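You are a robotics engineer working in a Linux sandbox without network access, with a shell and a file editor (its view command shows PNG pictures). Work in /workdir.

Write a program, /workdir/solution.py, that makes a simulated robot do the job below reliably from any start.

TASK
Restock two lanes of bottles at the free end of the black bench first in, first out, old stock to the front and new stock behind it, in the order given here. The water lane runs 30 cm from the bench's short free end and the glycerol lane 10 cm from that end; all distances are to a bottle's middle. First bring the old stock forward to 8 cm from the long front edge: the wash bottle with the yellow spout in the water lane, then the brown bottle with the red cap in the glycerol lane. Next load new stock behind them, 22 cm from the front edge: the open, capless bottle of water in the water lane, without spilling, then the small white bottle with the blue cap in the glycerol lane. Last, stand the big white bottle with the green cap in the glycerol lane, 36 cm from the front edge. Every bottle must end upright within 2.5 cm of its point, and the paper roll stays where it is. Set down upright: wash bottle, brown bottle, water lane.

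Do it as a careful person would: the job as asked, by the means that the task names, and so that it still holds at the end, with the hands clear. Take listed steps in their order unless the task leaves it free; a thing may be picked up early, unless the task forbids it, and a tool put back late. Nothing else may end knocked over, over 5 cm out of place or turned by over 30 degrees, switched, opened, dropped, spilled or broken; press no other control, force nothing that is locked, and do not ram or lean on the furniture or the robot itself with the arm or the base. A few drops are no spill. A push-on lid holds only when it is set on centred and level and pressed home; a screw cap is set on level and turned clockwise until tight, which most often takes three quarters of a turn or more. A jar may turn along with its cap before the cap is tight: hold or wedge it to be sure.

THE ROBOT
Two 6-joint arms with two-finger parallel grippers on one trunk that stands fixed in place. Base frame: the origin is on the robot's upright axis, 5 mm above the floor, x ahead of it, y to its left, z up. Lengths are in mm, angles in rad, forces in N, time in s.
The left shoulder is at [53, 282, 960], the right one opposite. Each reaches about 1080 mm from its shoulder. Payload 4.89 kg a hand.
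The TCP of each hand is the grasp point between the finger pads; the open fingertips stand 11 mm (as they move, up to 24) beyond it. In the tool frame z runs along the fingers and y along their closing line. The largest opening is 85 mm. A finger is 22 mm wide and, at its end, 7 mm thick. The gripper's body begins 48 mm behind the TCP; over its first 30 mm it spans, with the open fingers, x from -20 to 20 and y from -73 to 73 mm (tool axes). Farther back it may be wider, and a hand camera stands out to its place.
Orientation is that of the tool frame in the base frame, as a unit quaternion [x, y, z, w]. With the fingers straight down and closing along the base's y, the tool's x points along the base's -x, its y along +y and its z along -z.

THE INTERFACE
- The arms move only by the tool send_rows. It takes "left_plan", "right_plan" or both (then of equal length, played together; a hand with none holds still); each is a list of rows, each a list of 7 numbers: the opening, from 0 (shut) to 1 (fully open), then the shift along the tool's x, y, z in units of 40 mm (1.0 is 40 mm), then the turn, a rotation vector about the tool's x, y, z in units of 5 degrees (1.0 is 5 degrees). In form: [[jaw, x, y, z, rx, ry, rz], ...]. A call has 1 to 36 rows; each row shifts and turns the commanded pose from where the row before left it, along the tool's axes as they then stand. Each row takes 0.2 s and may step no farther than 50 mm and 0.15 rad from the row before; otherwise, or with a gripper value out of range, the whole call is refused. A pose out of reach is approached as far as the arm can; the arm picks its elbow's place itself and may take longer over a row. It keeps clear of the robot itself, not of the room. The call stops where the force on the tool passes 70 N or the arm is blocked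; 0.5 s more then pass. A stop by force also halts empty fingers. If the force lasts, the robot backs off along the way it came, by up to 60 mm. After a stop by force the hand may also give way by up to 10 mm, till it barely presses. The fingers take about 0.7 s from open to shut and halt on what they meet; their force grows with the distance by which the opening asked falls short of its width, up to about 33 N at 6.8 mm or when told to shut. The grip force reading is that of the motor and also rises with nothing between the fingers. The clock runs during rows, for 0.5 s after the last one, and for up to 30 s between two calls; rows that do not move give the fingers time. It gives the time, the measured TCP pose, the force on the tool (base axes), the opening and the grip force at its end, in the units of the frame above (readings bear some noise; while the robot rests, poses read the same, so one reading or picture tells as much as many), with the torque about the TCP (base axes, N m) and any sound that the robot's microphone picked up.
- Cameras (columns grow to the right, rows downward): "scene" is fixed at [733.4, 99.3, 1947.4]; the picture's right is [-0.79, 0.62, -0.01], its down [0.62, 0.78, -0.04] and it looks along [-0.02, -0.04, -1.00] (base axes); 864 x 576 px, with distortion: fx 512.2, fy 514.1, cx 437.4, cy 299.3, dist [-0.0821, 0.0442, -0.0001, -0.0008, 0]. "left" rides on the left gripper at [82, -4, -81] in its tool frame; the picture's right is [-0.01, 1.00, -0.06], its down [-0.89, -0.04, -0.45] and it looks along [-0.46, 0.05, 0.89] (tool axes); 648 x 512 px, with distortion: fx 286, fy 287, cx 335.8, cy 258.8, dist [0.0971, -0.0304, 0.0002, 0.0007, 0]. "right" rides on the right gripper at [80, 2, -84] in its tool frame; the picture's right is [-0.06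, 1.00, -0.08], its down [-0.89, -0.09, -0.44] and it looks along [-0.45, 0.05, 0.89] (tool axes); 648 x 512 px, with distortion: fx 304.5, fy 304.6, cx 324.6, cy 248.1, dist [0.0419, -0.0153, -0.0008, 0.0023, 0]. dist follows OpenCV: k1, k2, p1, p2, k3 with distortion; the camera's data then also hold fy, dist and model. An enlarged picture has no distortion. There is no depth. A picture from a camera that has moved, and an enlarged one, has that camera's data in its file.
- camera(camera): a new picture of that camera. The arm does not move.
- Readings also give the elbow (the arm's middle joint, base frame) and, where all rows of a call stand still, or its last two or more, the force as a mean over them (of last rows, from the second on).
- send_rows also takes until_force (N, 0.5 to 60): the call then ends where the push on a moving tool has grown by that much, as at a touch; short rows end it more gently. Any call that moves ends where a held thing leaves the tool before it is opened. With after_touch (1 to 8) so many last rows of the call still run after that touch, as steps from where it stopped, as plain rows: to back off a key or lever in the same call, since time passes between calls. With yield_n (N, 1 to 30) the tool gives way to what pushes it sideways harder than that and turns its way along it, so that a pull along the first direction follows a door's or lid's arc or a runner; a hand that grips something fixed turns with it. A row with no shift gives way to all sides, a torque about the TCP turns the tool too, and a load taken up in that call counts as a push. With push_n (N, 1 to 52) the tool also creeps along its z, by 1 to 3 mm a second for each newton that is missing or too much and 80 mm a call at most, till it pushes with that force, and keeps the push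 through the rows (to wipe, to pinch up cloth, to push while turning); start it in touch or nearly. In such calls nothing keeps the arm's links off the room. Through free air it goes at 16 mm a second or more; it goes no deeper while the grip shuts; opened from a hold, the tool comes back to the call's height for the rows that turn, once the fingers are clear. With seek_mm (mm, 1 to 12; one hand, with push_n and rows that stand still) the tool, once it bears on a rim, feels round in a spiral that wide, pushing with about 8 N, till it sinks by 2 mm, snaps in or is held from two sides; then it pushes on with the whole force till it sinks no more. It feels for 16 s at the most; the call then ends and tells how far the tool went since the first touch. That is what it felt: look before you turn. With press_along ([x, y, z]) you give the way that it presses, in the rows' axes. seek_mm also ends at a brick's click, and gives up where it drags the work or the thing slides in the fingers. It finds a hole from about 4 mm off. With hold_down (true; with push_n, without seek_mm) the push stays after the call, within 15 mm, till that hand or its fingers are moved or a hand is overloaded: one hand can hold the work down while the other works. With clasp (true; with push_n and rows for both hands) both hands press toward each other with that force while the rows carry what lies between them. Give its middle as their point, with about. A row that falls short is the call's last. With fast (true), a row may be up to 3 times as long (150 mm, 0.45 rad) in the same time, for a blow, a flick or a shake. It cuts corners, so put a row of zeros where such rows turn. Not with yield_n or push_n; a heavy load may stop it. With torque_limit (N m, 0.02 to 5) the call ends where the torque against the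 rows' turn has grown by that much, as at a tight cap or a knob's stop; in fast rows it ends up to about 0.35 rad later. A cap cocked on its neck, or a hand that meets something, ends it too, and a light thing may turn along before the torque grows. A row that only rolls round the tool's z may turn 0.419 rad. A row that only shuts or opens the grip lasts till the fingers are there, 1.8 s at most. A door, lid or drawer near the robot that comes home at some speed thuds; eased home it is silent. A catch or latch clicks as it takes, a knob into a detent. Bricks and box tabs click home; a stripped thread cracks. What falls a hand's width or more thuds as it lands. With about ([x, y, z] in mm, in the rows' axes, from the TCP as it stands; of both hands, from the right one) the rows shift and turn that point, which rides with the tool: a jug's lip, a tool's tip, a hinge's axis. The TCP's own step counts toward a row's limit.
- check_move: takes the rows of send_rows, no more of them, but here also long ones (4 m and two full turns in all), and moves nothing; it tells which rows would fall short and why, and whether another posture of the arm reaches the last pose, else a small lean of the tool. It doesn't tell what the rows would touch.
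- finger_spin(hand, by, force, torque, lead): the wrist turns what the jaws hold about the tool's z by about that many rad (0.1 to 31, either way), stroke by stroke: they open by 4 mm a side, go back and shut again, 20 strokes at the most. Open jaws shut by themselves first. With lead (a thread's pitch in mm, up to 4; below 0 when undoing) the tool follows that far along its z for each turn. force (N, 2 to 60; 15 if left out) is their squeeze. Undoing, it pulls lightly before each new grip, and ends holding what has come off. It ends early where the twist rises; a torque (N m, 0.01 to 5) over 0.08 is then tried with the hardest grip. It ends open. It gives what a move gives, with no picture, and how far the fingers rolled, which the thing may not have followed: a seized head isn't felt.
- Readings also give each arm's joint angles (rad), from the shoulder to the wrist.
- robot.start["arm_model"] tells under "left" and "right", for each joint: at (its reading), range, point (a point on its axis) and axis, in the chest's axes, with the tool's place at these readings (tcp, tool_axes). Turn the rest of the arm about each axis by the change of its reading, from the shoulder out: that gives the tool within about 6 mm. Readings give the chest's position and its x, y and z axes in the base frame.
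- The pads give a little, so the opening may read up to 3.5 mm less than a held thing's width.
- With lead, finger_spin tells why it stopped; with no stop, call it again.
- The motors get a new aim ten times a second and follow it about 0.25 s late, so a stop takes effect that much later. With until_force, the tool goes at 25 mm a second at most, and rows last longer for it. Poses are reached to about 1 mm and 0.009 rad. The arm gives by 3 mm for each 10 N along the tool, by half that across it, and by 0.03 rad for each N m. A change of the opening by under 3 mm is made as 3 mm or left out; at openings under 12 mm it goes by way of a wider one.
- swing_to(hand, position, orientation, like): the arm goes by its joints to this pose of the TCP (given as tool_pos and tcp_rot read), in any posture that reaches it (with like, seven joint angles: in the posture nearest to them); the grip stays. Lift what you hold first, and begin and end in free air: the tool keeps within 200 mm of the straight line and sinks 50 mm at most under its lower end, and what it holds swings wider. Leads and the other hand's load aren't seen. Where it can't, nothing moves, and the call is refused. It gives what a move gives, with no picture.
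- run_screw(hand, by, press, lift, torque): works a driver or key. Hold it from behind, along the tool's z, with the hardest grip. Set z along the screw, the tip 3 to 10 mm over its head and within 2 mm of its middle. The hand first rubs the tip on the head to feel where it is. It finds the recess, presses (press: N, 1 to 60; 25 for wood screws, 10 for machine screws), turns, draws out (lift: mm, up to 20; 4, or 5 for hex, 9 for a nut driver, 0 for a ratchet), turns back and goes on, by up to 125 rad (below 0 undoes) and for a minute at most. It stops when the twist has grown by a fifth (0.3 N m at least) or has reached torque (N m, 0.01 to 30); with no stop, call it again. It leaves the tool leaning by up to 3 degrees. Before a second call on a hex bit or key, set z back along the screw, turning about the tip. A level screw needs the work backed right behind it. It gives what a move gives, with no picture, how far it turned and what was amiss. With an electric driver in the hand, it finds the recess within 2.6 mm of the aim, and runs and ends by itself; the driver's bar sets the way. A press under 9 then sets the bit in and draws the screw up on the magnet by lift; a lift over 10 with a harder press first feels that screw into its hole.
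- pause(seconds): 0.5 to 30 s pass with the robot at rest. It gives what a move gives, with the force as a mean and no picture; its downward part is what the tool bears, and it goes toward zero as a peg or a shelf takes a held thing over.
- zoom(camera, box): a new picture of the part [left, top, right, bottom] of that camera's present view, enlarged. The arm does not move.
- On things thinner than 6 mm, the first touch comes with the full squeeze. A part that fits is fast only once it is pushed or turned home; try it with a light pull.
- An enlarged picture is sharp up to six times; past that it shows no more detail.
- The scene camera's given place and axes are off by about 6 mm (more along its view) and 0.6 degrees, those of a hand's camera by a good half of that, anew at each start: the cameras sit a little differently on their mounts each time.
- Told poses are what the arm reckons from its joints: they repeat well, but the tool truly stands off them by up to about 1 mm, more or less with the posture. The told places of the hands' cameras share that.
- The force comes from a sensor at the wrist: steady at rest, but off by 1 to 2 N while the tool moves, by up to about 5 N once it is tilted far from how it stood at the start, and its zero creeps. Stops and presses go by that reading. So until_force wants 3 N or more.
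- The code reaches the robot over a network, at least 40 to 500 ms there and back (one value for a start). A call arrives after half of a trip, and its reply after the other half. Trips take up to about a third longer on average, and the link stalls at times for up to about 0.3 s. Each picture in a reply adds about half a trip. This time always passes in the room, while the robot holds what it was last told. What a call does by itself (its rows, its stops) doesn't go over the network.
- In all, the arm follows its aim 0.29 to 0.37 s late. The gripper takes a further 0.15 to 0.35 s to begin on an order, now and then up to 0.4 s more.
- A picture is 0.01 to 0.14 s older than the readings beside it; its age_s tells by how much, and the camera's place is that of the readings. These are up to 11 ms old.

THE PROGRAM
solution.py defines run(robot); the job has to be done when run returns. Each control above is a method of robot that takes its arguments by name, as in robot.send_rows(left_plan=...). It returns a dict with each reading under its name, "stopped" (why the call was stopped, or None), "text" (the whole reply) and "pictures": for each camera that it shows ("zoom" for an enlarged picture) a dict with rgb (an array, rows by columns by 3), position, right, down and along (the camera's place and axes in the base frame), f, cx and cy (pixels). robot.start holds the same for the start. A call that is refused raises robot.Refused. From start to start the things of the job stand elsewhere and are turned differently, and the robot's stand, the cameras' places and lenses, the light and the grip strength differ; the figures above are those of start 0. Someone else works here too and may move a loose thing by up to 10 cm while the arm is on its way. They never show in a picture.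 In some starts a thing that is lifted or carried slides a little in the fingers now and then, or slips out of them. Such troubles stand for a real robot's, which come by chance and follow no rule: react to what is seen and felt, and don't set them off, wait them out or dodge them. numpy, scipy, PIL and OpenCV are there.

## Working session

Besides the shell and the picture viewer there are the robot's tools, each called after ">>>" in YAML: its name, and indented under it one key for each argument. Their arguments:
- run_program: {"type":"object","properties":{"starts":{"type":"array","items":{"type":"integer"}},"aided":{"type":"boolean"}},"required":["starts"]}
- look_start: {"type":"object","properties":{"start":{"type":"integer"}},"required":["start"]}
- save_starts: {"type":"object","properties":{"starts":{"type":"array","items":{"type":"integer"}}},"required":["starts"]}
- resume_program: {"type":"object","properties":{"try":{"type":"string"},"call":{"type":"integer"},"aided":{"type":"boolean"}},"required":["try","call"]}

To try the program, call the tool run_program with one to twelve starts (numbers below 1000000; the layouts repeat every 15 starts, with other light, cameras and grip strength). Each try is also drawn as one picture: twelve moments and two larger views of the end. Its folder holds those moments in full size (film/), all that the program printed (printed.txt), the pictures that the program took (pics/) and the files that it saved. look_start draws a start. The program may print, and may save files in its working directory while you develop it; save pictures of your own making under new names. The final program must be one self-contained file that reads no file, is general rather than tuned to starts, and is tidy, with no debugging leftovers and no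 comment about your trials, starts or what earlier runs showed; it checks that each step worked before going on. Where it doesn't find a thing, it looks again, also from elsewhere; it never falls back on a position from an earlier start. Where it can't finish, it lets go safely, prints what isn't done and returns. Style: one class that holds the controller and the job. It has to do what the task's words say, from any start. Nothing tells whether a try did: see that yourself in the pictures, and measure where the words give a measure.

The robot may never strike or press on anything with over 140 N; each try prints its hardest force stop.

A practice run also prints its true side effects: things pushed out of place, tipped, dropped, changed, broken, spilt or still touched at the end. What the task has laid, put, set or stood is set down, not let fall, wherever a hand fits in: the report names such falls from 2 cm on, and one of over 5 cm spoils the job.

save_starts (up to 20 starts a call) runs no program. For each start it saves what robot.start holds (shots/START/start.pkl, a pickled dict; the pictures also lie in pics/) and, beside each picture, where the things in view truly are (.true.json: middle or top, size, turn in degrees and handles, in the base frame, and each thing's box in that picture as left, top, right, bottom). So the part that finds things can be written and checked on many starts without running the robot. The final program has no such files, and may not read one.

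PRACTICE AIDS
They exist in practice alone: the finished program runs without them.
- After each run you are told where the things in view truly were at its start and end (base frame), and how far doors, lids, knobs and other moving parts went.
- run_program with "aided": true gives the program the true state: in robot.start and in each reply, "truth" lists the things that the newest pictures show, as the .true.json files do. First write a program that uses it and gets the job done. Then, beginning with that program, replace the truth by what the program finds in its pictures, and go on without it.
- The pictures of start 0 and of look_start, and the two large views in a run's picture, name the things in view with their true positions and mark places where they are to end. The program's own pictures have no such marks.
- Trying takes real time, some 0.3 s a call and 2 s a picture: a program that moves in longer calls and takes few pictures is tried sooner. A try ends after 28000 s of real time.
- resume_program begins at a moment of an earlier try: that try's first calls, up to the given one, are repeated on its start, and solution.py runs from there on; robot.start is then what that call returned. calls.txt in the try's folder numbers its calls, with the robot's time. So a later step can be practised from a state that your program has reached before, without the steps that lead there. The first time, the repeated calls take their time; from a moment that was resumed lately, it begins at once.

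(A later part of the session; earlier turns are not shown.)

```bash
cd /workdir && cat src/1_init.py src/2_geom.py src/3_views.py src/4_fit.py
```

```text
    def __init__(self, robot):
        self.robot = robot
        self.reading = robot.start
        self.rng = np.random.default_rng(0)
        # What the cameras measure.  Cameras: shift and turn of the mount.  Bench: its corner
        # and heading.  Bottles: x, y and size.  Oval: how far the wash bottle is out of round.
        self.model = {"oval": np.zeros(1), **{camera: np.zeros(6) for camera in CAMERAS}}
        self.sizes = {}
        self.spout = 0.0
        # Goes at the present bottle that ended in a new survey.  As poor light may be the
        # reason, each makes the checks a little less strict.
        self.doubts = 0
        self.heights = self.field = self.surveyed = None
        self.jaw = {hand: 1.0 for hand in SIDES}
        self.pose = {hand: self.measured_pose(hand, np.array([0, 0, 0, 0, np.pi / 2, 0]))
                     for hand in SIDES}

    # ------------------------------------------------------------------ geometry

    @staticmethod
    def bench_axes(bench):
        cos, sin = np.cos(bench[3]), np.sin(bench[3])
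        return np.array([[cos, sin, 0], [sin, -cos, 0], [0, 0, 1]])

    def to_bench(self, points):
        bench = self.model["bench"]
        return (points - bench[:3]) @ self.bench_axes(bench)

    def from_bench(self, points):
        bench = self.model["bench"]
        return np.asarray(points, float) @ self.bench_axes(bench) + bench[:3]

    def bottles(self):
        return [name for name in KINDS if name in self.model]

    def foot(self, name):
        return np.r_[self.model[name][:2], self.model["bench"][2]]

    @staticmethod
    def box_distance(points, box):
        beyond = [np.maximum(low - part, part - high) for part, low, high in zip(np.moveaxis(points, -1, 0), *box)]
        return np.sqrt(sum(np.maximum(part, 0) ** 2 for part in beyond)) + np.minimum(np.maximum.reduce(beyond), 0)

    @staticmethod
    def hits_box(eye, rays, box, reach=np.inf):
        rays = np.where(rays == 0, 1e-9, rays)
        first, second = (np.array(box[0]) - eye) / rays, (np.array(box[1]) - eye) / rays
        enter, leave = np.minimum(first, second).max(-1), np.maximum(first, second).min(-1)
        return (enter < leave) & (leave > 0) & (enter < reach)

    @staticmethod
    def tool_axes(poses):
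        """The tool's x, y and z axes, as rows, for each pose."""
        yaw, pitch, roll = poses[..., 3], poses[..., 4], poses[..., 5, None]
        z = np.stack([np.cos(pitch) * np.cos(yaw), np.cos(pitch) * np.sin(yaw), -np.sin(pitch)], -1)
        y = np.stack([-np.sin(yaw), np.cos(yaw), 0 * yaw], -1)
        x = np.cross(y, z)
        cos, sin = np.cos(roll), np.sin(roll)
        return np.stack([x * cos + y * sin, y * cos - x * sin, z], -2)

    def measured_pose(self, hand, near):
        """The hand's pose as read, with the angles that lie closest to those of `near`."""
        axes = Rotation.from_quat(self.reading[hand + "_tcp_rot"]).as_matrix().T
        pose = np.r_[self.reading[hand + "_tool_pos"], near[3:]]
        for _ in range(30):
            now = self.tool_axes(pose)
            slope = (self.tool_axes(pose + 1e-4 * np.eye(6)[3:]) - now).reshape(3, 9) / 1e-4
            pose[3:] += np.linalg.solve(slope @ slope.T + 0.05 * np.eye(3), slope @ (axes - now).ravel())
        return pose

    def arm_balls(self, hand, poses):
        """Balls that enclose the arm at each pose (middles, radii), and its reserve of reach."""
        def dot(a, b):
            return np.einsum("...i,...i", a, b)

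        side = SIDES[hand]
        base = ARM_BASE * [1, side, 1]
        axes = self.tool_axes(poses)
        tool_x, tool_z = axes[..., 0, :], axes[..., 2, :]
        wrist = poses[..., :3] - TOOL_LENGTH * tool_z - base
        radius = np.maximum(np.hypot(wrist[..., 0], wrist[..., 1]), WRIST_STEP + 1)
        swing = np.arctan2(wrist[..., 1], wrist[..., 0]) + side * np.arcsin(WRIST_STEP / radius)
        out = np.stack([np.cos(swing), np.sin(swing), 0 * swing], -1)
        inward = side * np.cross(out, UP)
        dip = np.arctan2(-dot(tool_z, out), -tool_z[..., 2])
        link = np.cos(dip)[..., None] * out - np.sin(dip)[..., None] * UP
        end = wrist - WRIST_LINK * link - WRIST_STEP * inward
        span = np.linalg.norm(end, axis=-1)
        cos = np.clip((span ** 2 - UPPER_ARM ** 2 - FOREARM ** 2) / (2 * UPPER_ARM * FOREARM), -1, 1)
        bend = np.arccos(cos)
        lean = (np.arctan2(dot(end, out), end[..., 2])
                - np.arctan2(FOREARM * np.sin(bend), UPPER_ARM + FOREARM * cos))
        elbow = UPPER_ARM * (np.sin(lean)[..., None] * out + np.cos(lean)[..., None] * UP)
        twist = np.arctan2(dot(tool_x, np.cross(link, tool_z)), -dot(tool_x, link))
        twist = poses[..., 5] + (twist - poses[..., 5] + np.pi) % (2 * np.pi) - np.pi
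        reserve = np.minimum.reduce([
            2 * (UPPER_ARM + FOREARM - 4 - span), span - 250, radius - 230, 300 * (2.99 - abs(twist)),
            300 * (4.68 - lean - bend + dip), 300 * (0.93 - abs(dot(tool_z, inward)))])
        balls = [(elbow * k + 138 * inward, 56) for k in (0.4, 0.55, 0.7, 0.85)]
        balls += [(elbow + k * inward, 64) for k in (0, 70, 140)]
        balls += [(elbow + (end - elbow) * k / 8, 54 if k == 1 else 46) for k in range(1, 8)]
        balls += [(end + k * inward, 45) for k in (-13, 40, 90)]
        balls += [(end + WRIST_STEP * inward + k * link, 45) for k in (-12, 50, 112)]
        middles = np.concatenate([np.stack([ball[0] for ball in balls], -2) + base,
                                  poses[..., None, :3] + HAND_BALLS[:, :3] @ axes], -2)
        return middles, np.r_[[ball[1] for ball in balls], HAND_BALLS[:, 3]], reserve

    # ------------------------------------------------------------------ pictures

    def camera_frame(self, view, mount=None):
        """A view's place and its axes (right, down, along), corrected for the mount's error."""
        mount = self.model[view["camera"]] if mount is None else mount
        axes = np.array([view["right"], view["down"], view["along"]])
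        return view["position"] + mount[:3] @ axes, cv2.Rodrigues(mount[3:])[0] @ axes

    def project(self, view, points, mount=None):
        eye, axes = self.camera_frame(view, mount)
        local = (points - eye) @ axes.T
        depth = np.maximum(local[..., 2], 1.0)
        x, y = local[..., 0] / depth, local[..., 1] / depth
        k1, k2, p1, p2, k3 = view["dist"]
        r2 = np.minimum(x * x + y * y, view["widest"])
        inside = r2 < view["widest"]
        gain = 1 + r2 * (k1 + r2 * (k2 + r2 * k3))
        column = x * gain + inside * (2 * p1 * x * y + p2 * (r2 + 2 * x * x))
        row = y * gain + inside * (p1 * (r2 + 2 * y * y) + 2 * p2 * x * y)
        return np.stack([column * view["f"] + view["cx"], row * view["fy"] + view["cy"]], -1)

    @staticmethod
    def lookup(layer, pixels):
        """A layer's values at the nearest pixels; zero outside the picture."""
        height, width = layer.shape
        column = np.rint(np.clip(pixels[..., 0], -1, width)).astype(int)
        row = np.rint(np.clip(pixels[..., 1], -1, height)).astype(int)
        inside = (column >= 0) & (column < width) & (row >= 0) & (row < height)
        return layer[row * inside, column * inside] * inside

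    def make_view(self, camera, picture):
        """A picture with its sight lines and the mask of what the robot itself hides in it."""
        view = {"fy": picture["f"], "dist": np.zeros(5), **picture, "camera": camera}
        height, width = view["rgb"].shape[:2]
        k1, k2, _, _, k3 = view["dist"]
        true = np.linspace(0, 2.2, 200)
        seen = true * (1 + k1 * true ** 2 + k2 * true ** 4 + k3 * true ** 6)
        true, seen = true[:seen.argmax() + 1], seen[:seen.argmax() + 1]
        view["widest"] = true[-1] ** 2
        x, y = np.meshgrid((np.arange(1.5, width, 4) - view["cx"]) / view["f"],
                           (np.arange(1.5, height, 4) - view["cy"]) / view["fy"])
        off_axis = np.hypot(x, y) + 1e-9
        gain = np.interp(off_axis, seen, true) / off_axis
        eye, axes = self.camera_frame(view)
        rays = np.stack([x * gain, y * gain, np.ones_like(x)], -1) @ axes
        rays /= np.linalg.norm(rays, axis=-1, keepdims=True)
        hidden = (off_axis > 0.92 * seen[-1]) | self.hits_box(eye, rays, TRUNK[1])
        for hand, pose in self.pose.items():
            middles, radii, _ = self.arm_balls(hand, pose)
            if hand == camera:
                middles, radii = middles[:-len(HAND_BALLS)], radii[:-len(HAND_BALLS)]
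                for mirror in (1, -1):
                    tool = self.tool_axes(pose) * [[1], [mirror], [1]]
                    for box in GRIPPER_BOXES:
                        hidden |= self.hits_box(tool @ (eye - pose[:3]), rays @ tool.T, box)
            offsets = middles - eye
            tangents = np.sqrt(np.maximum((offsets ** 2).sum(1) - (radii + 12) ** 2, 0))
            hidden |= (rays @ offsets.T > tangents).any(-1)
        view["rays"], view["hidden"] = rays, ndimage.binary_dilation(hidden, iterations=2)
        view["open"] = self.full_size(view, ~view["hidden"])
        if "bench" in self.model:
            self.add_colours(view)
        return view

    @staticmethod
    def full_size(view, mask):
        return cv2.resize(mask.astype(np.uint8), view["rgb"].shape[1::-1], interpolation=cv2.INTER_NEAREST) > 0

    def add_colours(self, view):
        """Masks what the wall furniture hides, and takes out the colour cast by the grey bench."""
        eye = self.to_bench(self.camera_frame(view)[0])
        rays = view["rays"] @ self.bench_axes(self.model["bench"])
        to_top = eye[2] / np.maximum(-rays[..., 2], 1e-6)
        hidden = view["hidden"].copy()
        for box in FIXTURES[1:]:
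            if eye[2] > box[0][2] + 250:
                hidden |= self.hits_box(eye, rays, box, to_top)
        view["open"] = self.full_size(view, ~hidden)
        spots = eye + rays * to_top[..., None]
        top = ndimage.binary_erosion(self.box_distance(spots, BENCH) < 0.1, border_value=1)
        view["top"] = top = self.full_size(view, top & ~hidden)
        colour = cv2.GaussianBlur(view["rgb"].astype(np.float32), (0, 0), 0.8)
        grey = colour[top if top.sum() > 5000 else view["open"] | (not view["open"].any())][::7] + 2
        view["colour"] = colour / np.median(grey / grey.mean(1, keepdims=True), axis=0)
        hue, saturation, value = cv2.split(cv2.cvtColor(view["colour"] / 255, cv2.COLOR_RGB2HSV))
        view["hue"], view["vivid"] = hue.astype(np.int16), (saturation > 0.25) & (saturation * value > 0.09)

    @staticmethod
    def cap_colour(view, name):
        low, high = KINDS[name]["hue"]
        return view["vivid"] & ((view["hue"] - low) % 360 < high - low)

    # ------------------------------------------------------------------ fitting outlines

    def bench_points(self, bench):
        """Points along the front edge and along the free end of the bench's top."""
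        front = np.linspace((15, 0, 0), (750, 0, 0), 40)
        end = np.linspace((0, 15, 0), (0, 620, 0), 40)
        return np.concatenate([front, end]) @ self.bench_axes(bench) + bench[:3]

    @staticmethod
    def profile(bottle):
        """Height and radius at a bottle's foot, shoulder, neck and cap."""
        radius, height, cap, cap_height, taper = bottle[2:]
        neck = height - cap_height
        return np.array([(0.5, radius - 3), (5, radius), (neck - taper, radius),
                         (neck - 0.77 * taper, 0.94 * radius), (neck - 2, cap - 2), (neck, cap), (height, cap)])

    def bottle_points(self, bottle, floor, oval):
        """Rings of points on a bottle: five round the body, then two round the cap or neck."""
        x, y, rings = *bottle[:2], self.profile(bottle)
        angle = np.linspace(0, 2 * np.pi, 36, endpoint=False)
        heights, radii = rings[:, :1] + 0 * angle, rings[:, 1:] + 0 * angle
        radii[:4] += oval * np.cos(2 * (angle - self.spout))
        return np.stack([x + radii * np.cos(angle), y + radii * np.sin(angle), floor + heights], -1).reshape(-1, 3)

    def points_of(self, name, model):
        if name == "bench":
            return self.bench_points(model["bench"])
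        return self.bottle_points(model[name], model["bench"][2], model["oval"] * (name == "wash"))

    def bottle_hulls(self, view, name):
        """The pixels of a bottle's points, and which of them outline its body and its cap."""
        pixels = self.project(view, self.points_of(name, self.model)).astype(np.float32)
        if np.abs(pixels).max() > 5000:
            return pixels, []
        split = len(pixels) * 5 // 7
        return pixels, [cv2.convexHull(pixels[:split], returnPoints=False).ravel(),
                        cv2.convexHull(pixels[split:], returnPoints=False).ravel() + split]

    def silhouettes(self, view, names, margin):
        mask = np.zeros(view["open"].shape, np.uint8)
        for name in names:
            pixels, hulls = self.bottle_hulls(view, name)
            for hull in hulls:
                corners = np.rint(pixels[hull]).astype(np.int32)
                cv2.fillConvexPoly(mask, corners, 1)
                cv2.polylines(mask, [corners], True, 1, 2 * margin + 1)
        return mask > 0

    def outline(self, view, name):
        """Samples of a thing's visible outline, as weights on its points, and their normals."""
        eye = self.camera_frame(view)[0]
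        points = self.points_of(name, self.model)
        blend, normals, visible = np.eye(len(points)), [], view["open"]
        bottles = self.bottles()
        if name == "bench":
            tangents = np.gradient(self.project(view, points).reshape(2, -1, 2), axis=1).reshape(-1, 2)
            # Seen from outside, the slab's dark side face lies against the floor instead.
            keep = np.repeat(self.to_bench(eye)[1::-1] > 10, len(points) // 2)
            weights, normals = blend[keep], tangents[keep, ::-1] * [1, -1]
        else:
            pixels, hulls = self.bottle_hulls(view, name)
            weights, normals = blend[:0], np.zeros((0, 2))
            for hull, count in zip(hulls, (44, 26)):
                following = np.roll(hull, -1)
                sides = pixels[following] - pixels[hull]
                run = np.r_[0, np.cumsum(np.linalg.norm(sides, axis=1))]
                at = np.interp((np.arange(count) + 0.5) / count * run[-1], run, np.arange(len(run)))
                index, part = at.astype(int) % len(hull), (at % 1)[:, None]
                mixed = blend[hull[index]] * (1 - part) + blend[following[index]] * part
                if hull is hulls[0]:
                    keep = [cv2.pointPolygonTest(pixels[hulls[1]], tuple(map(float, p)), True) < -2
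                            for p in mixed @ pixels]
                else:
                    keep = (mixed @ points[:, 2] > points[:, 2].max() - 12) | bool(KINDS[name]["hue"])
                weights = np.r_[weights, mixed[keep]]
                normals = np.r_[normals, sides[index][keep][:, ::-1] * [1, -1]]
            # Clear plastic shows only against the dark top.
            visible = visible if KINDS[name]["hue"] else view["top"]
            distance = np.linalg.norm(self.foot(name) - eye)
            bottles = [other for other in bottles if np.linalg.norm(self.foot(other) - eye) < distance]
        visible = visible & ~self.silhouettes(view, bottles, 2)
        keep = self.lookup(visible, self.project(view, weights @ points))
        normals = normals[keep]
        return weights[keep], normals / (np.linalg.norm(normals, axis=1, keepdims=True) + 1e-9)

    def match_edges(self, view, name, reach):
        """Finds the picture's edge within `reach` mm of each sample of a thing's outline."""
        weights, normals = self.outline(view, name)
        if len(weights) < 6:
            return None
        points = weights @ self.points_of(name, self.model)
        pixels = self.project(view, points)
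        eye, axes = self.camera_frame(view)
        scale = view["f"] / np.maximum((points - eye) @ axes[2], 30)
        window = np.maximum(reach * scale, 2.5)[:, None]
        steps = np.arange(-np.ceil(window.max()) - 2, np.ceil(window.max()) + 3)
        line = (pixels[:, None] + steps[:, None] * normals[:, None]).astype(np.float32)
        colour = cv2.remap(view["colour"], line[..., 0], line[..., 1], cv2.INTER_LINEAR,
                           borderMode=cv2.BORDER_REPLICATE)
        slope = np.linalg.norm(colour[:, 2:] - colour[:, :-2], axis=-1)
        before, peak, after, steps = slope[:, :-2], slope[:, 1:-1], slope[:, 2:], steps[2:-2]
        contrast = peak / (colour[:, 2:-2].mean(-1) + 30)
        merit = np.sqrt(contrast) * (1 - (steps / (window + 1)) ** 2)
        merit *= (peak >= before) & (peak > after) & (contrast > 0.12) & (np.abs(steps) <= window)
        best = (np.arange(len(points)), merit.argmax(1))
        curve = np.minimum(before[best] - 2 * peak[best] + after[best], -1e-6)
        shift = steps[best[1]] + np.clip((before[best] - after[best]) / (2 * curve), -0.5, 0.5)
        return {"weights": weights, "normals": normals, "scale": scale, "shift": shift,
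                "found": merit[best] > 0, "pixels": pixels}

    def fit(self, views, names, priors, reaches):
        """Moves the model's entries in `priors` (mean, spread) till the named outlines lie on edges."""
        ends = np.cumsum([len(self.model[key]) for key in priors])
        slots = {key: slice(end - len(self.model[key]), end) for key, end in zip(priors, ends)}
        mean, spread = (np.concatenate(part) for part in zip(*priors.values()))
        for reach in reaches:
            matrix = np.eye(len(mean))
            vector = (mean - np.concatenate([self.model[key] for key in priors])) / spread
            for view in views:
                for name in names:
                    match = self.match_edges(view, name, reach)
                    if match is None:
                        continue
                    slopes = np.zeros((len(match["shift"]), len(mean)))
                    for key in {view["camera"], name, "bench", "oval"} & set(priors):
                        for k, nudge in enumerate(np.diag(spread[slots[key]]) * 0.01):
                            model = {**self.model, key: self.model[key] + nudge}
                            moved = self.project(view, match["weights"] @ self.points_of(name, model),
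                                                 model[view["camera"]]) - match["pixels"]
                            slopes[:, slots[key].start + k] = (moved * match["normals"]).sum(1) / 0.01
                    tolerance = np.maximum(0.35 * reach * match["scale"], 0.8)
                    weight = match["found"] / (1 + (match["shift"] / tolerance) ** 2) ** 2
                    weight = weight / (4 + 8 * match["scale"] ** 2)
                    matrix += slopes.T * weight @ slopes
                    vector += slopes.T * weight @ match["shift"]
            change = np.linalg.solve(matrix, vector) * spread
            for key, slot in slots.items():
                self.model[key] = self.model[key] + change[slot]

    def support(self, views, name):
        """The share of a thing's visible outline that lies on edges in the pictures."""
        slack = 1.8 if self.sizes else 5.0
        matches = [match for match in (self.match_edges(view, name, 2 * slack) for view in views) if match]
        close = [match["found"] & (np.abs(match["shift"]) < np.maximum(slack * match["scale"], 1.2))
                 for match in matches]
        return sum(part.sum() for part in close) / (sum(map(len, close)) + 10)

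    def least_support(self):
        """The support that a bottle needs in order to count as seen."""
        return max(0.45 - 0.05 * self.doubts, 0.25)
```

```bash
cd /workdir && cat src/5_find.py src/6_map.py src/7_plan.py
```

```text
    # ------------------------------------------------------------------ finding things

    def find_bench(self, views):
        """Seeks the corner where two long dark-to-light edges meet, alike in all views."""
        cell, half = 8.0, 100
        axis = np.arange(-half, half + 1) * cell
        along, across = np.meshgrid(axis, axis, indexing="ij")
        shades = [np.log(cv2.GaussianBlur(view["rgb"].mean(2), (0, 0), 1.5) + 10) for view in views]
        best = 0
        for height in (865, 885, 905):
            middle = np.array([600.0, -100.0, height])
            grid = np.stack([along, across, 0 * along], -1) + middle
            slope = np.zeros((2, *along.shape), np.float32)
            for view, shade in zip(views, shades):
                pixels = self.project(view, grid)
                plan = np.where(self.lookup(view["open"], pixels), self.lookup(shade, pixels), np.nan)
                change = np.nan_to_num(np.gradient(plan))
                slope += change / np.maximum(np.hypot(*change) / 0.2, 1)
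            for heading in np.radians(np.arange(-30, 120, 1.0)):
                cos, sin = np.cos(heading), np.sin(heading)
                rows = ((along * cos + across * sin) / cell + half).astype(np.float32)
                columns = ((along * sin - across * cos) / cell + half).astype(np.float32)
                x, y = (cv2.remap(part, columns, rows, cv2.INTER_LINEAR) for part in slope)
                end = cv2.blur(-x * cos - y * sin, (70, 1), anchor=(0, 0), borderType=cv2.BORDER_CONSTANT)
                front = cv2.blur(y * cos - x * sin, (1, 80), anchor=(0, 0), borderType=cv2.BORDER_CONSTANT)
                score = np.maximum(end, 0) * np.maximum(front, 0)
                if score.max() > best:
                    best, index = score.max(), score.argmax()
                    u, v = along.flat[index], across.flat[index]
                    self.model["bench"] = np.r_[middle + [u * cos + v * sin, u * sin - v * cos, 0], heading]
        return np.sqrt(best)

    def fit_bench(self, views):
        self.fit(views, ["bench"], {"bench": (self.model["bench"], [40, 40, 40, 0.05])},
                 (50, 50, 40, 30, 20, 12, 8, 8))

    def bottle_scores(self, views, name, spots):
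        """How well a bottle of this kind standing at each spot would explain the views."""
        radius, height, cap, cap_height, _ = self.sizes.get(name, KINDS[name]["size"])
        total, count = 0, 1.0
        for view in views:
            aside = np.cross(spots - self.camera_frame(view)[0], UP)
            aside /= np.linalg.norm(aside, axis=-1, keepdims=True) + 1e-9
            if KINDS[name]["hue"]:
                layer, visible, width = self.cap_colour(view, name) * 1.0, view["open"], cap
                levels = height * np.array([0.93, 1, 1.07]) - cap_height / 2
            else:
                layer, width = np.log(view["colour"].min(-1) + 10), radius
                visible = view["open"] & ~self.silhouettes(view, self.bottles(), 2)
                levels = height * np.array([0.15, 0.4, 0.65])
            middles = spots + levels[:, None, None, None] * UP
            pixels = [self.project(view, middles + aside * width * k) for k in (0, -0.6, 0.6, -1.5, 1.5)]
            inner, left, right, far_left, far_right = (self.lookup(layer, part) for part in pixels)
            seen = self.lookup(visible, pixels[0])
            if KINDS[name]["hue"]:
                score = (inner + left + right) / 3 - (far_left + far_right) / 2
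            else:
                seen = seen & self.lookup(view["top"], pixels[3]) & self.lookup(view["top"], pixels[4])
                score = np.clip(np.minimum(left - far_left, right - far_right) / 0.6, 0, 1)
            total, count = total + seen * score, count + seen
        return (total / count).max(0) if KINDS[name]["hue"] else (total / count).mean(0)

    def fit_bottle(self, views, name, start, reaches=(24, 20, 16, 16, 12, 12, 8, 8, 5, 4)):
        """Fits a bottle from a first guess of its place; returns how well the views bear it out."""
        size = np.array(self.sizes.get(name, KINDS[name]["size"]), float)
        self.model[name] = np.r_[start[:2], size]
        spread = np.r_[20, 20, size * SIZE_SPREAD * (0.01 if name in self.sizes else 1)]
        self.fit(views, [name], {name: (self.model[name], spread)}, reaches)
        if (np.abs(self.model[name][2:] / size - 1) > 4 * SIZE_SPREAD).any():
            return 0.0
        return self.support(views, name)

    def find_bottle(self, views, name):
        """Searches the whole working area for an upright bottle of this kind."""
        u, v = np.meshgrid(np.arange(10, 900, 8.0), np.arange(10, 660, 8.0), indexing="ij")
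        spots = self.from_bench(np.stack([u, v, 0 * u], -1))
        self.model.pop(name, None)
        scores = ndimage.gaussian_filter(self.bottle_scores(views, name, spots), 0.7)
        for other in self.bottles():
            scores[np.linalg.norm(spots - self.foot(other), axis=-1) < self.model[other][2] + 20] = 0
        # Without a cap's colour to go by, the outline has to fit all the better.
        needed = self.least_support() + (-0.1 if KINDS[name]["hue"] else 0.25)
        best, found = 0.0, None
        for _ in range(4):
            score, spot = scores.max(), spots.reshape(-1, 3)[scores.argmax()]
            if score < max(0.2, best):
                break
            scores[np.linalg.norm(spots - spot, axis=-1) < 35] = 0
            support = self.fit_bottle(views, name, spot)
            if support > needed and score * support ** 2 > best:
                best, found = score * support ** 2, self.model[name]
        self.model.pop(name, None)
        if found is not None:
            self.model[name] = found
        return found is not None

    def calibrate(self, views):
        """Fits the bench, the bottles and the cameras' mounts together."""
        names = self.bottles()
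        priors = {"bench": (self.model["bench"], [15, 15, 15, 0.02]),
                  "oval": (np.zeros(1), [2.0]),
                  "scene": (np.zeros(6), [5, 5, 8, 0.008, 0.008, 0.008])}
        for hand in SIDES:
            priors[hand] = (np.zeros(6), [2.5, 2.5, 3.5, 0.005, 0.005, 0.005])
        for name in names:
            size = np.array(KINDS[name]["size"], float)
            priors[name] = (np.r_[self.model[name][:2], size], np.r_[20, 20, SIZE_SPREAD * size])
        self.fit(views, ["bench"] + names, priors, (20, 16, 12, 8, 6, 4, 4, 3))
        for view in views:
            self.add_colours(view)
        self.sizes.update({name: self.model[name][2:] for name in names})

    # ------------------------------------------------------------------ the spout and the other things

    def spout_points(self, heading):
        """Points along the wash bottle's spout, from the middle of its foot."""
        out, up = np.array([(0, 12), (0, 28), (12, 42), (28, 41), (42, 31), (54, 19), (66, 9)]).T
        return np.stack([out * np.cos(heading), out * np.sin(heading), self.model["wash"][3] + up], -1)

    def find_spout(self, views):
        headings = np.radians(np.arange(0, 360, 3))
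        points = np.array([self.spout_points(heading)[3:] for heading in headings]) + self.foot("wash")
        score = sum(self.lookup(cv2.GaussianBlur(self.cap_colour(view, "wash") * 1.0, (0, 0), 4).clip(0, 0.25)
                                * ~self.silhouettes(view, ["wash"], 4), self.project(view, points))
                    for view in views)
        self.spout = headings[score.sum(1).argmax()]

    def bare_top(self, view):
        """Where a view would show the bare top if only the bottles stood on it."""
        spout = cv2.dilate(self.cap_colour(view, "wash").astype(np.uint8), np.ones((9, 9))) > 0
        near = np.zeros(spout.shape, np.uint8)
        if "wash" in self.model:
            line = self.project(view, self.spout_points(self.spout) + self.foot("wash"))
            cv2.polylines(near, [np.clip(line, -5000, 5000).astype(np.int32)], False, 1, 45)
        return view["top"] & ~self.silhouettes(view, self.bottles(), 5) & ~(spout & (near > 0))

    def clutter_masks(self, view):
        """Where a view should show the bare top, and where it shows something else instead."""
        clear = self.bare_top(view)
        if clear.sum() < 2000:
            return clear & False, clear & False
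        shade = np.log(cv2.GaussianBlur(view["colour"], (0, 0), 0.7) + 12)
        slope = np.hypot(*(cv2.Sobel(shade, -1, *way, scale=1 / 8) for way in ((1, 0), (0, 1)))).mean(-1)
        grey = shade.mean(-1)
        tint = np.ptp(cv2.GaussianBlur(shade, (0, 0), 1.5), axis=-1)
        limit = max(0.028, 4.0 * np.median(slope[clear]))
        marked = (slope > limit) & (slope > 0.6 * cv2.dilate(slope, np.ones((5, 5))))
        marked |= (tint > 0.2) | (grey > np.percentile(grey[clear], 35) + 0.8)
        disc = cv2.getStructuringElement(cv2.MORPH_ELLIPSE, (25, 25))
        marked = cv2.morphologyEx((marked & clear).astype(np.uint8), cv2.MORPH_CLOSE, disc) > 0
        return clear, marked & clear

    @staticmethod
    def without_specks(mask, least):
        labels, _ = ndimage.label(mask, np.ones((3,) * mask.ndim))
        return mask & (np.bincount(labels.ravel())[labels] >= least)

    def occupancy(self, views, masks, points):
        """Which points are likely filled, being covered from several sides, and which may be."""
        seen, blocked, sight = 0, 0, 0
        for view, (clear, marked) in zip(views, masks):
            state = self.lookup(clear.astype(np.uint8) + marked, self.project(view, points))
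            rays = points - view["position"]
            seen, blocked = seen + (state > 0), blocked + (state > 1)
            sight = sight + rays * ((state > 1) / np.linalg.norm(rays, axis=-1))[..., None]
        spread = np.sqrt(np.maximum(1 - (sight ** 2).sum(-1) / np.maximum(blocked, 1) ** 2, 0))
        return (blocked >= 0.7 * seen) & (blocked >= 4) & (spread > 0.25), blocked >= 0.6 * seen

    def map_clutter(self, views):
        """The height of whatever else stands on the bench: space that the views don't see through."""
        def grown_up(solid):
            solid = self.without_specks(solid, 12)
            for level in range(1, len(levels)):
                solid[..., level] |= unsure[..., level] & solid[..., max(level - 3, 0):level].any(-1)
            return solid

        levels = np.arange(2 * CELL, CLUTTER_HEIGHT, CELL)
        grid = np.meshgrid(*(CELL * np.arange(count) for count in MAP_SHAPE), levels, indexing="ij", copy=False)
        points = self.from_bench(np.stack(grid, -1))
        masks = [self.clutter_masks(view) for view in views]
        likely, unsure = np.hstack([self.occupancy(views, masks, part) for part in np.array_split(points, 16)])
        solid = grown_up(likely & (levels < 40))
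        # Of a clear jar only the lid may show: it counts if what stands behind doesn't explain it.
        floating, unexplained = likely & (levels < 165) & ~solid, 0
        for view, (_, marked) in zip(views, masks):
            covered = np.zeros(marked.shape, np.uint8)
            pixels = self.project(view, points[solid]).clip(0, np.array(marked.shape[::-1]) - 1).astype(int)
            covered[pixels[:, 1], pixels[:, 0]] = 1
            fresh = marked & (cv2.dilate(covered, np.ones((19, 19))) == 0)
            unexplained = unexplained + 1 * self.lookup(fresh, self.project(view, points[floating]))
        solid[floating] = unexplained >= 3
        heights = (grown_up(solid) * (levels + CELL / 2)).max(-1)
        return ndimage.grey_closing(heights * self.without_specks(heights > 0, 14), 7)

    # ------------------------------------------------------------------ planning

    def set_clutter(self, heights):
        """Turns a height map into the distance from the clutter at each cell of the space above."""
        free = np.arange(0, CLUTTER_HEIGHT + MAP_RIM * CELL, CELL) >= np.pad(heights, MAP_RIM)[..., None]
        self.heights, self.field = heights, CELL * (ndimage.distance_transform_edt(free) - 0.5)

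    def bottle_balls(self, name):
        """Balls (x, y, z, radius) that enclose a bottle where it stands."""
        heights, radii = self.profile(self.model[name]).T
        levels = np.linspace(15, heights[-1] - 9, 14)
        balls = np.c_[levels[:, None] * UP, np.interp(levels + 4, heights, radii) + 2]
        if name == "wash":
            balls[:, 3] += abs(self.model["oval"][0]) / 2
            spout = self.spout_points(self.spout)
            balls = np.r_[balls, np.c_[spout, np.full(len(spout), 9)]]
        return balls + np.r_[self.foot(name), 0]

    @staticmethod
    def ball_distance(points, balls):
        parts = np.array_split(points.reshape(-1, 3), points.size // 15000 + 1)
        distances = [(cdist(balls[:, :3], part) - balls[:, 3:]).min(0) for part in parts]
        return np.concatenate(distances).reshape(points.shape[:-1])

    def clearance(self, hand, poses, without=None, load=None):
        """The least room round the arm at each pose, and round its load (balls in the tool frame)."""
        middles, radii, reserve = self.arm_balls(hand, poses)
        local = self.to_bench(middles)
        idle = OTHER[hand]
        rooms = [self.box_distance(local, box) for box in [BENCH] + FIXTURES]
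        rooms += [self.box_distance(middles, box) for box in TRUNK]
        rooms += [self.ball_distance(middles, np.c_[self.arm_balls(idle, self.pose[idle])[:2]][::2]) - 40]
        room = np.minimum((np.minimum.reduce(rooms) - radii).min(-1), 2 * reserve)
        if load is not None:
            middles = np.concatenate([middles, poses[..., None, :3] + load[:, :3] @ self.tool_axes(poses)], -2)
            radii, local = np.r_[radii, load[:, 3]], self.to_bench(middles)
            # A carried bottle stays over the top.
            room = np.minimum(room, 2 * (local[..., -len(load), :2].min(-1) - 15))
        low = local[..., 2] < CLUTTER_HEIGHT + MAP_RIM * CELL
        rooms = [ndimage.map_coordinates(self.field, (local[low] / CELL + [MAP_RIM, MAP_RIM, 0]).T,
                                         order=1, mode="nearest")]
        rooms += [self.ball_distance(middles[low], self.bottle_balls(name))
                  for name in self.bottles() if name != without]
        things = np.full(low.shape, np.inf)
        things[low] = np.minimum.reduce(rooms)
        return np.minimum(room, (things - radii).min(-1))

    @staticmethod
    def risk(room):
        return np.exp(-np.maximum(room, 0) / 8) + (np.minimum(room, 0) / 4 - 0.5) ** 2 - 0.25

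    def route(self, hand, start, end, name=None, load=None):
        """Breeds a smooth path with room to spare: an empty hand keeps high, a bottle low.

        Returns its poses, its cost and its least clearance.
        """
        def room_along(paths):
            near_start = np.maximum(1 - np.linalg.norm((paths - start) * POSE_SCALE, axis=-1) / 60, 0)
            return self.clearance(hand, paths, name, load) + allowance * near_start

        def judged(knots):
            paths = weights @ knots
            risks = self.risk(room_along(paths))
            steps = np.linalg.norm(np.gradient(paths, axis=1) * POSE_SCALE, axis=-1) / 400
            costs = risks.max(1) + 2 * risks.mean(1) + 2 * (steps ** 2).sum(1)
            if load is None:
                depth = np.maximum(self.model["bench"][2] + CLUTTER_HEIGHT + 30 - paths[..., 2], 0) / 300
                return costs + (steps * depth).sum(1)
            fall = np.interp(paths[..., 2] - start[2], (0, 30, 45, 300), (0, 0.3, 1.3, 1.6))
            return costs + (steps * fall).sum(1) + 0.7 * fall.max(1)

        # A tight start can't be helped, as long as the path leads out of it.
        allowance = np.clip(6 - self.clearance(hand, start[None], name, load)[0], 0, 16)
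        count = 8
        spline = BSpline(np.r_[0, 0, np.linspace(0, 1, count - 1), 1, 1], np.eye(count), 2)
        weights = spline(np.linspace(0, 1, 40))
        inner = np.r_[0, np.ones(count - 2), 0][:, None]
        spread = inner * ([90, 90, 50, 0.4, 0.25, 0] if load is None else [90, 90, 20, 0.4, 0, 0])
        straight = np.linspace(start, end, count)
        arch = np.r_[[start], np.linspace(start, end, count - 2), [end]]
        rises = (20, 60, 120, 200, 280)
        arches = np.array([arch + inner * [0, 0, rise, 0, 0, 0] for rise in rises])
        families = [np.r_[[straight], arches]] if load is None else [straight[None], arches]
        best = (np.inf, straight)
        for knots in families:
            costs = judged(knots)
            for generation in range(32 if costs.min() > 0.1 else 0):
                brood = 60 if generation else 200
                noise = ndimage.gaussian_filter1d(self.rng.normal(size=(brood, count, 6)), 0.8, axis=1)
                noise *= self.rng.random((brood, 1, 6)) < 0.6
                noise *= np.exp(self.rng.uniform(-min(generation / 3, 3), 0.6, (brood, 1, 1)))
                young = knots[self.rng.integers(len(knots), size=brood)] + noise * spread
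                if load is not None:
                    young[self.rng.random((brood, count)) < 0.05, 2] = start[2]
                young[..., 2] = np.maximum(young[..., 2], min(start[2], end[2]))
                knots, costs = np.r_[knots, young], np.r_[costs, judged(young)]
                fittest = np.argsort(costs)[:max(16 - generation, 3)]
                knots, costs = knots[fittest], costs[fittest]
            if costs.min() < best[0]:
                best = (costs.min(), knots[costs.argmin()])
            if best[0] < 0.7:
                break
        path = spline(np.linspace(0, 1, 200)) @ best[1]
        return path, best[0], room_along(path).min()

    def grasp_poses(self, name, foot, yaws, pitch):
        """Poses in which the fingertips lie along the whole height of a bottle's cap or neck."""
        poses = np.zeros((len(yaws), 6))
        poses[:, 3], poses[:, 4] = yaws, pitch
        ahead = np.c_[np.cos(yaws), np.sin(yaws), 0 * yaws]
        corner = foot + (self.sizes[name][1] - GRIP_DEPTH) * UP - 13 * (pitch - np.pi / 4) * ahead
        poses[:, :3] = corner - FINGER_CORNER @ self.tool_axes(poses)
        return poses

    @staticmethod
    def backed_off(poses, share=1.0, back=45):
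        """Poses on the straight way by which the open hand comes down to a grasp and leaves it."""
        yaw = poses[..., 3]
        away = np.stack([-back * np.cos(yaw), -back * np.sin(yaw), 90 + 0 * yaw, *[0 * yaw] * 3], -1)
        return poses + share * away

    def choose_grip(self, hand, name, goal, pitch):
        """The hand's best headings for taking and for leaving a bottle: cost, both poses and load."""
        def ways_to(foot):
            offset = foot - ARM_BASE * [1, SIDES[hand], 1]
            grasps = self.grasp_poses(name, foot, np.arctan2(offset[1], offset[0]) + turns, pitch)
            return np.array([self.backed_off(grasps, share) for share in np.linspace(0, 1, 7)])

        turns = np.radians(np.arange(-80, 81, 4))
        load, ways = self.bottle_balls(name), ways_to(self.foot(name))
        middles, radii, _ = self.arm_balls(hand, ways)
        own = (self.ball_distance(middles, load) - radii).min((0, 2))
        room = np.minimum(self.clearance(hand, np.r_[ways, ways[:1] + LIFT], name).min(0), 3 * own + 6)
        taking = self.risk(room) + 0.05 * turns ** 2
        grasp = ways[0, taking.argmin()]
        load[:, :3] = (load[:, :3] - grasp[:3]) @ self.tool_axes(grasp).T
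        ways = ways_to(goal)
        room = np.minimum(self.clearance(hand, ways, name).min(0), self.clearance(hand, ways[0] + LIFT, name, load))
        leaving = self.risk(room) + 0.05 * (turns ** 2 + (ways[0, :, 3] - grasp[3]) ** 2)
        return taking.min() + leaving.min() + 0.04 * abs(pitch - 1.1), grasp, ways[0, leaving.argmin()], load

    def plan_move(self, name, goal):
        """Chooses hand, grasp and path for taking a bottle to a goal; None if there is no room."""
        grips = [(*self.choose_grip(hand, name, goal, pitch), hand)
                 for hand in SIDES for pitch in np.radians((20, 27, 35, 43, 52, 62, 72, 80))]
        best = None
        for cost, grasp, release, load, hand in sorted(grips, key=lambda grip: grip[0])[:6]:
            if cost > 1.2 or (best and best["cost"] < cost + 0.4):
                break
            path, path_cost, room = self.route(hand, grasp + LIFT, release + LIFT, name, load)
            if room > 0 and (best is None or cost + path_cost < best["cost"]):
                best = {"name": name, "cost": cost + path_cost, "hand": hand, "grasp": grasp, "path": path}
        return best

    def plan_stopover(self, name, goal, limit):
        """A plan for a short move toward the front edge, if it and the way on cost less than the limit."""
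        standing, best = self.model[name], None
        for step in ((0, -45, 0), (15, -75, 0), (70, -70, 0), (-40, -70, 0), (30, -130, 0)):
            spot = self.from_bench(self.to_bench(self.foot(name)) + step)
            first = self.plan_move(name, spot)
            if first and first["cost"] < limit:
                self.model[name] = np.r_[spot[:2], standing[2:]]
                second = self.plan_move(name, goal)
                self.model[name] = standing
                if second and first["cost"] + second["cost"] < limit:
                    best, limit = first, first["cost"] + second["cost"]
        return best

    def plan_room(self, name, goal):
        """A plan for standing aside a bottle that is in this one's way; None if that doesn't help."""
        u, v = np.meshgrid(np.arange(70, 700, 30), np.arange(70, 600, 30))
        spots = np.c_[u.ravel(), v.ravel()]
        bare = ndimage.distance_transform_edt(self.heights == 0)[tuple((spots / CELL).astype(int).T)] * CELL
        spots = spots[(cdist(spots, list(PLACES.values())).min(1) > 120) & (bare > 70)]
        spots = self.from_bench(np.c_[spots, np.zeros(len(spots))])
        others = [other for other in self.bottles() if other != name and not self.in_place(other)]
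        for other in sorted(others, key=lambda other: cdist([self.foot(other)], [goal, self.foot(name)]).min()):
            standing = self.model.pop(other)
            wanted, taken = self.plan_move(name, goal), [self.foot(bottle)[:2] for bottle in self.bottles()]
            self.model[other] = standing
            if wanted is None:
                continue
            swept = self.arm_balls(wanted["hand"], wanted["path"][::10])[0][:, -len(HAND_BALLS):, :2]
            free = spots[cdist(spots[:, :2], np.r_[swept.reshape(-1, 2), taken]).min(1) > standing[2] + 70]
            for spot in free[np.linalg.norm(free - self.foot(other), axis=1).argsort()[:30:3]]:
                plan = self.plan_move(other, spot)
                if plan:
                    return plan
        return None

    def plan_step(self, name):
        """The next move toward getting a bottle to its place; None if there is no room for any."""
        goal = self.goal(name)
        direct = self.plan_move(name, goal)
        cost = direct["cost"] if direct else np.inf
        return (cost > 1.3 and self.plan_stopover(name, goal, cost)) or direct or self.plan_room(name, goal)
```

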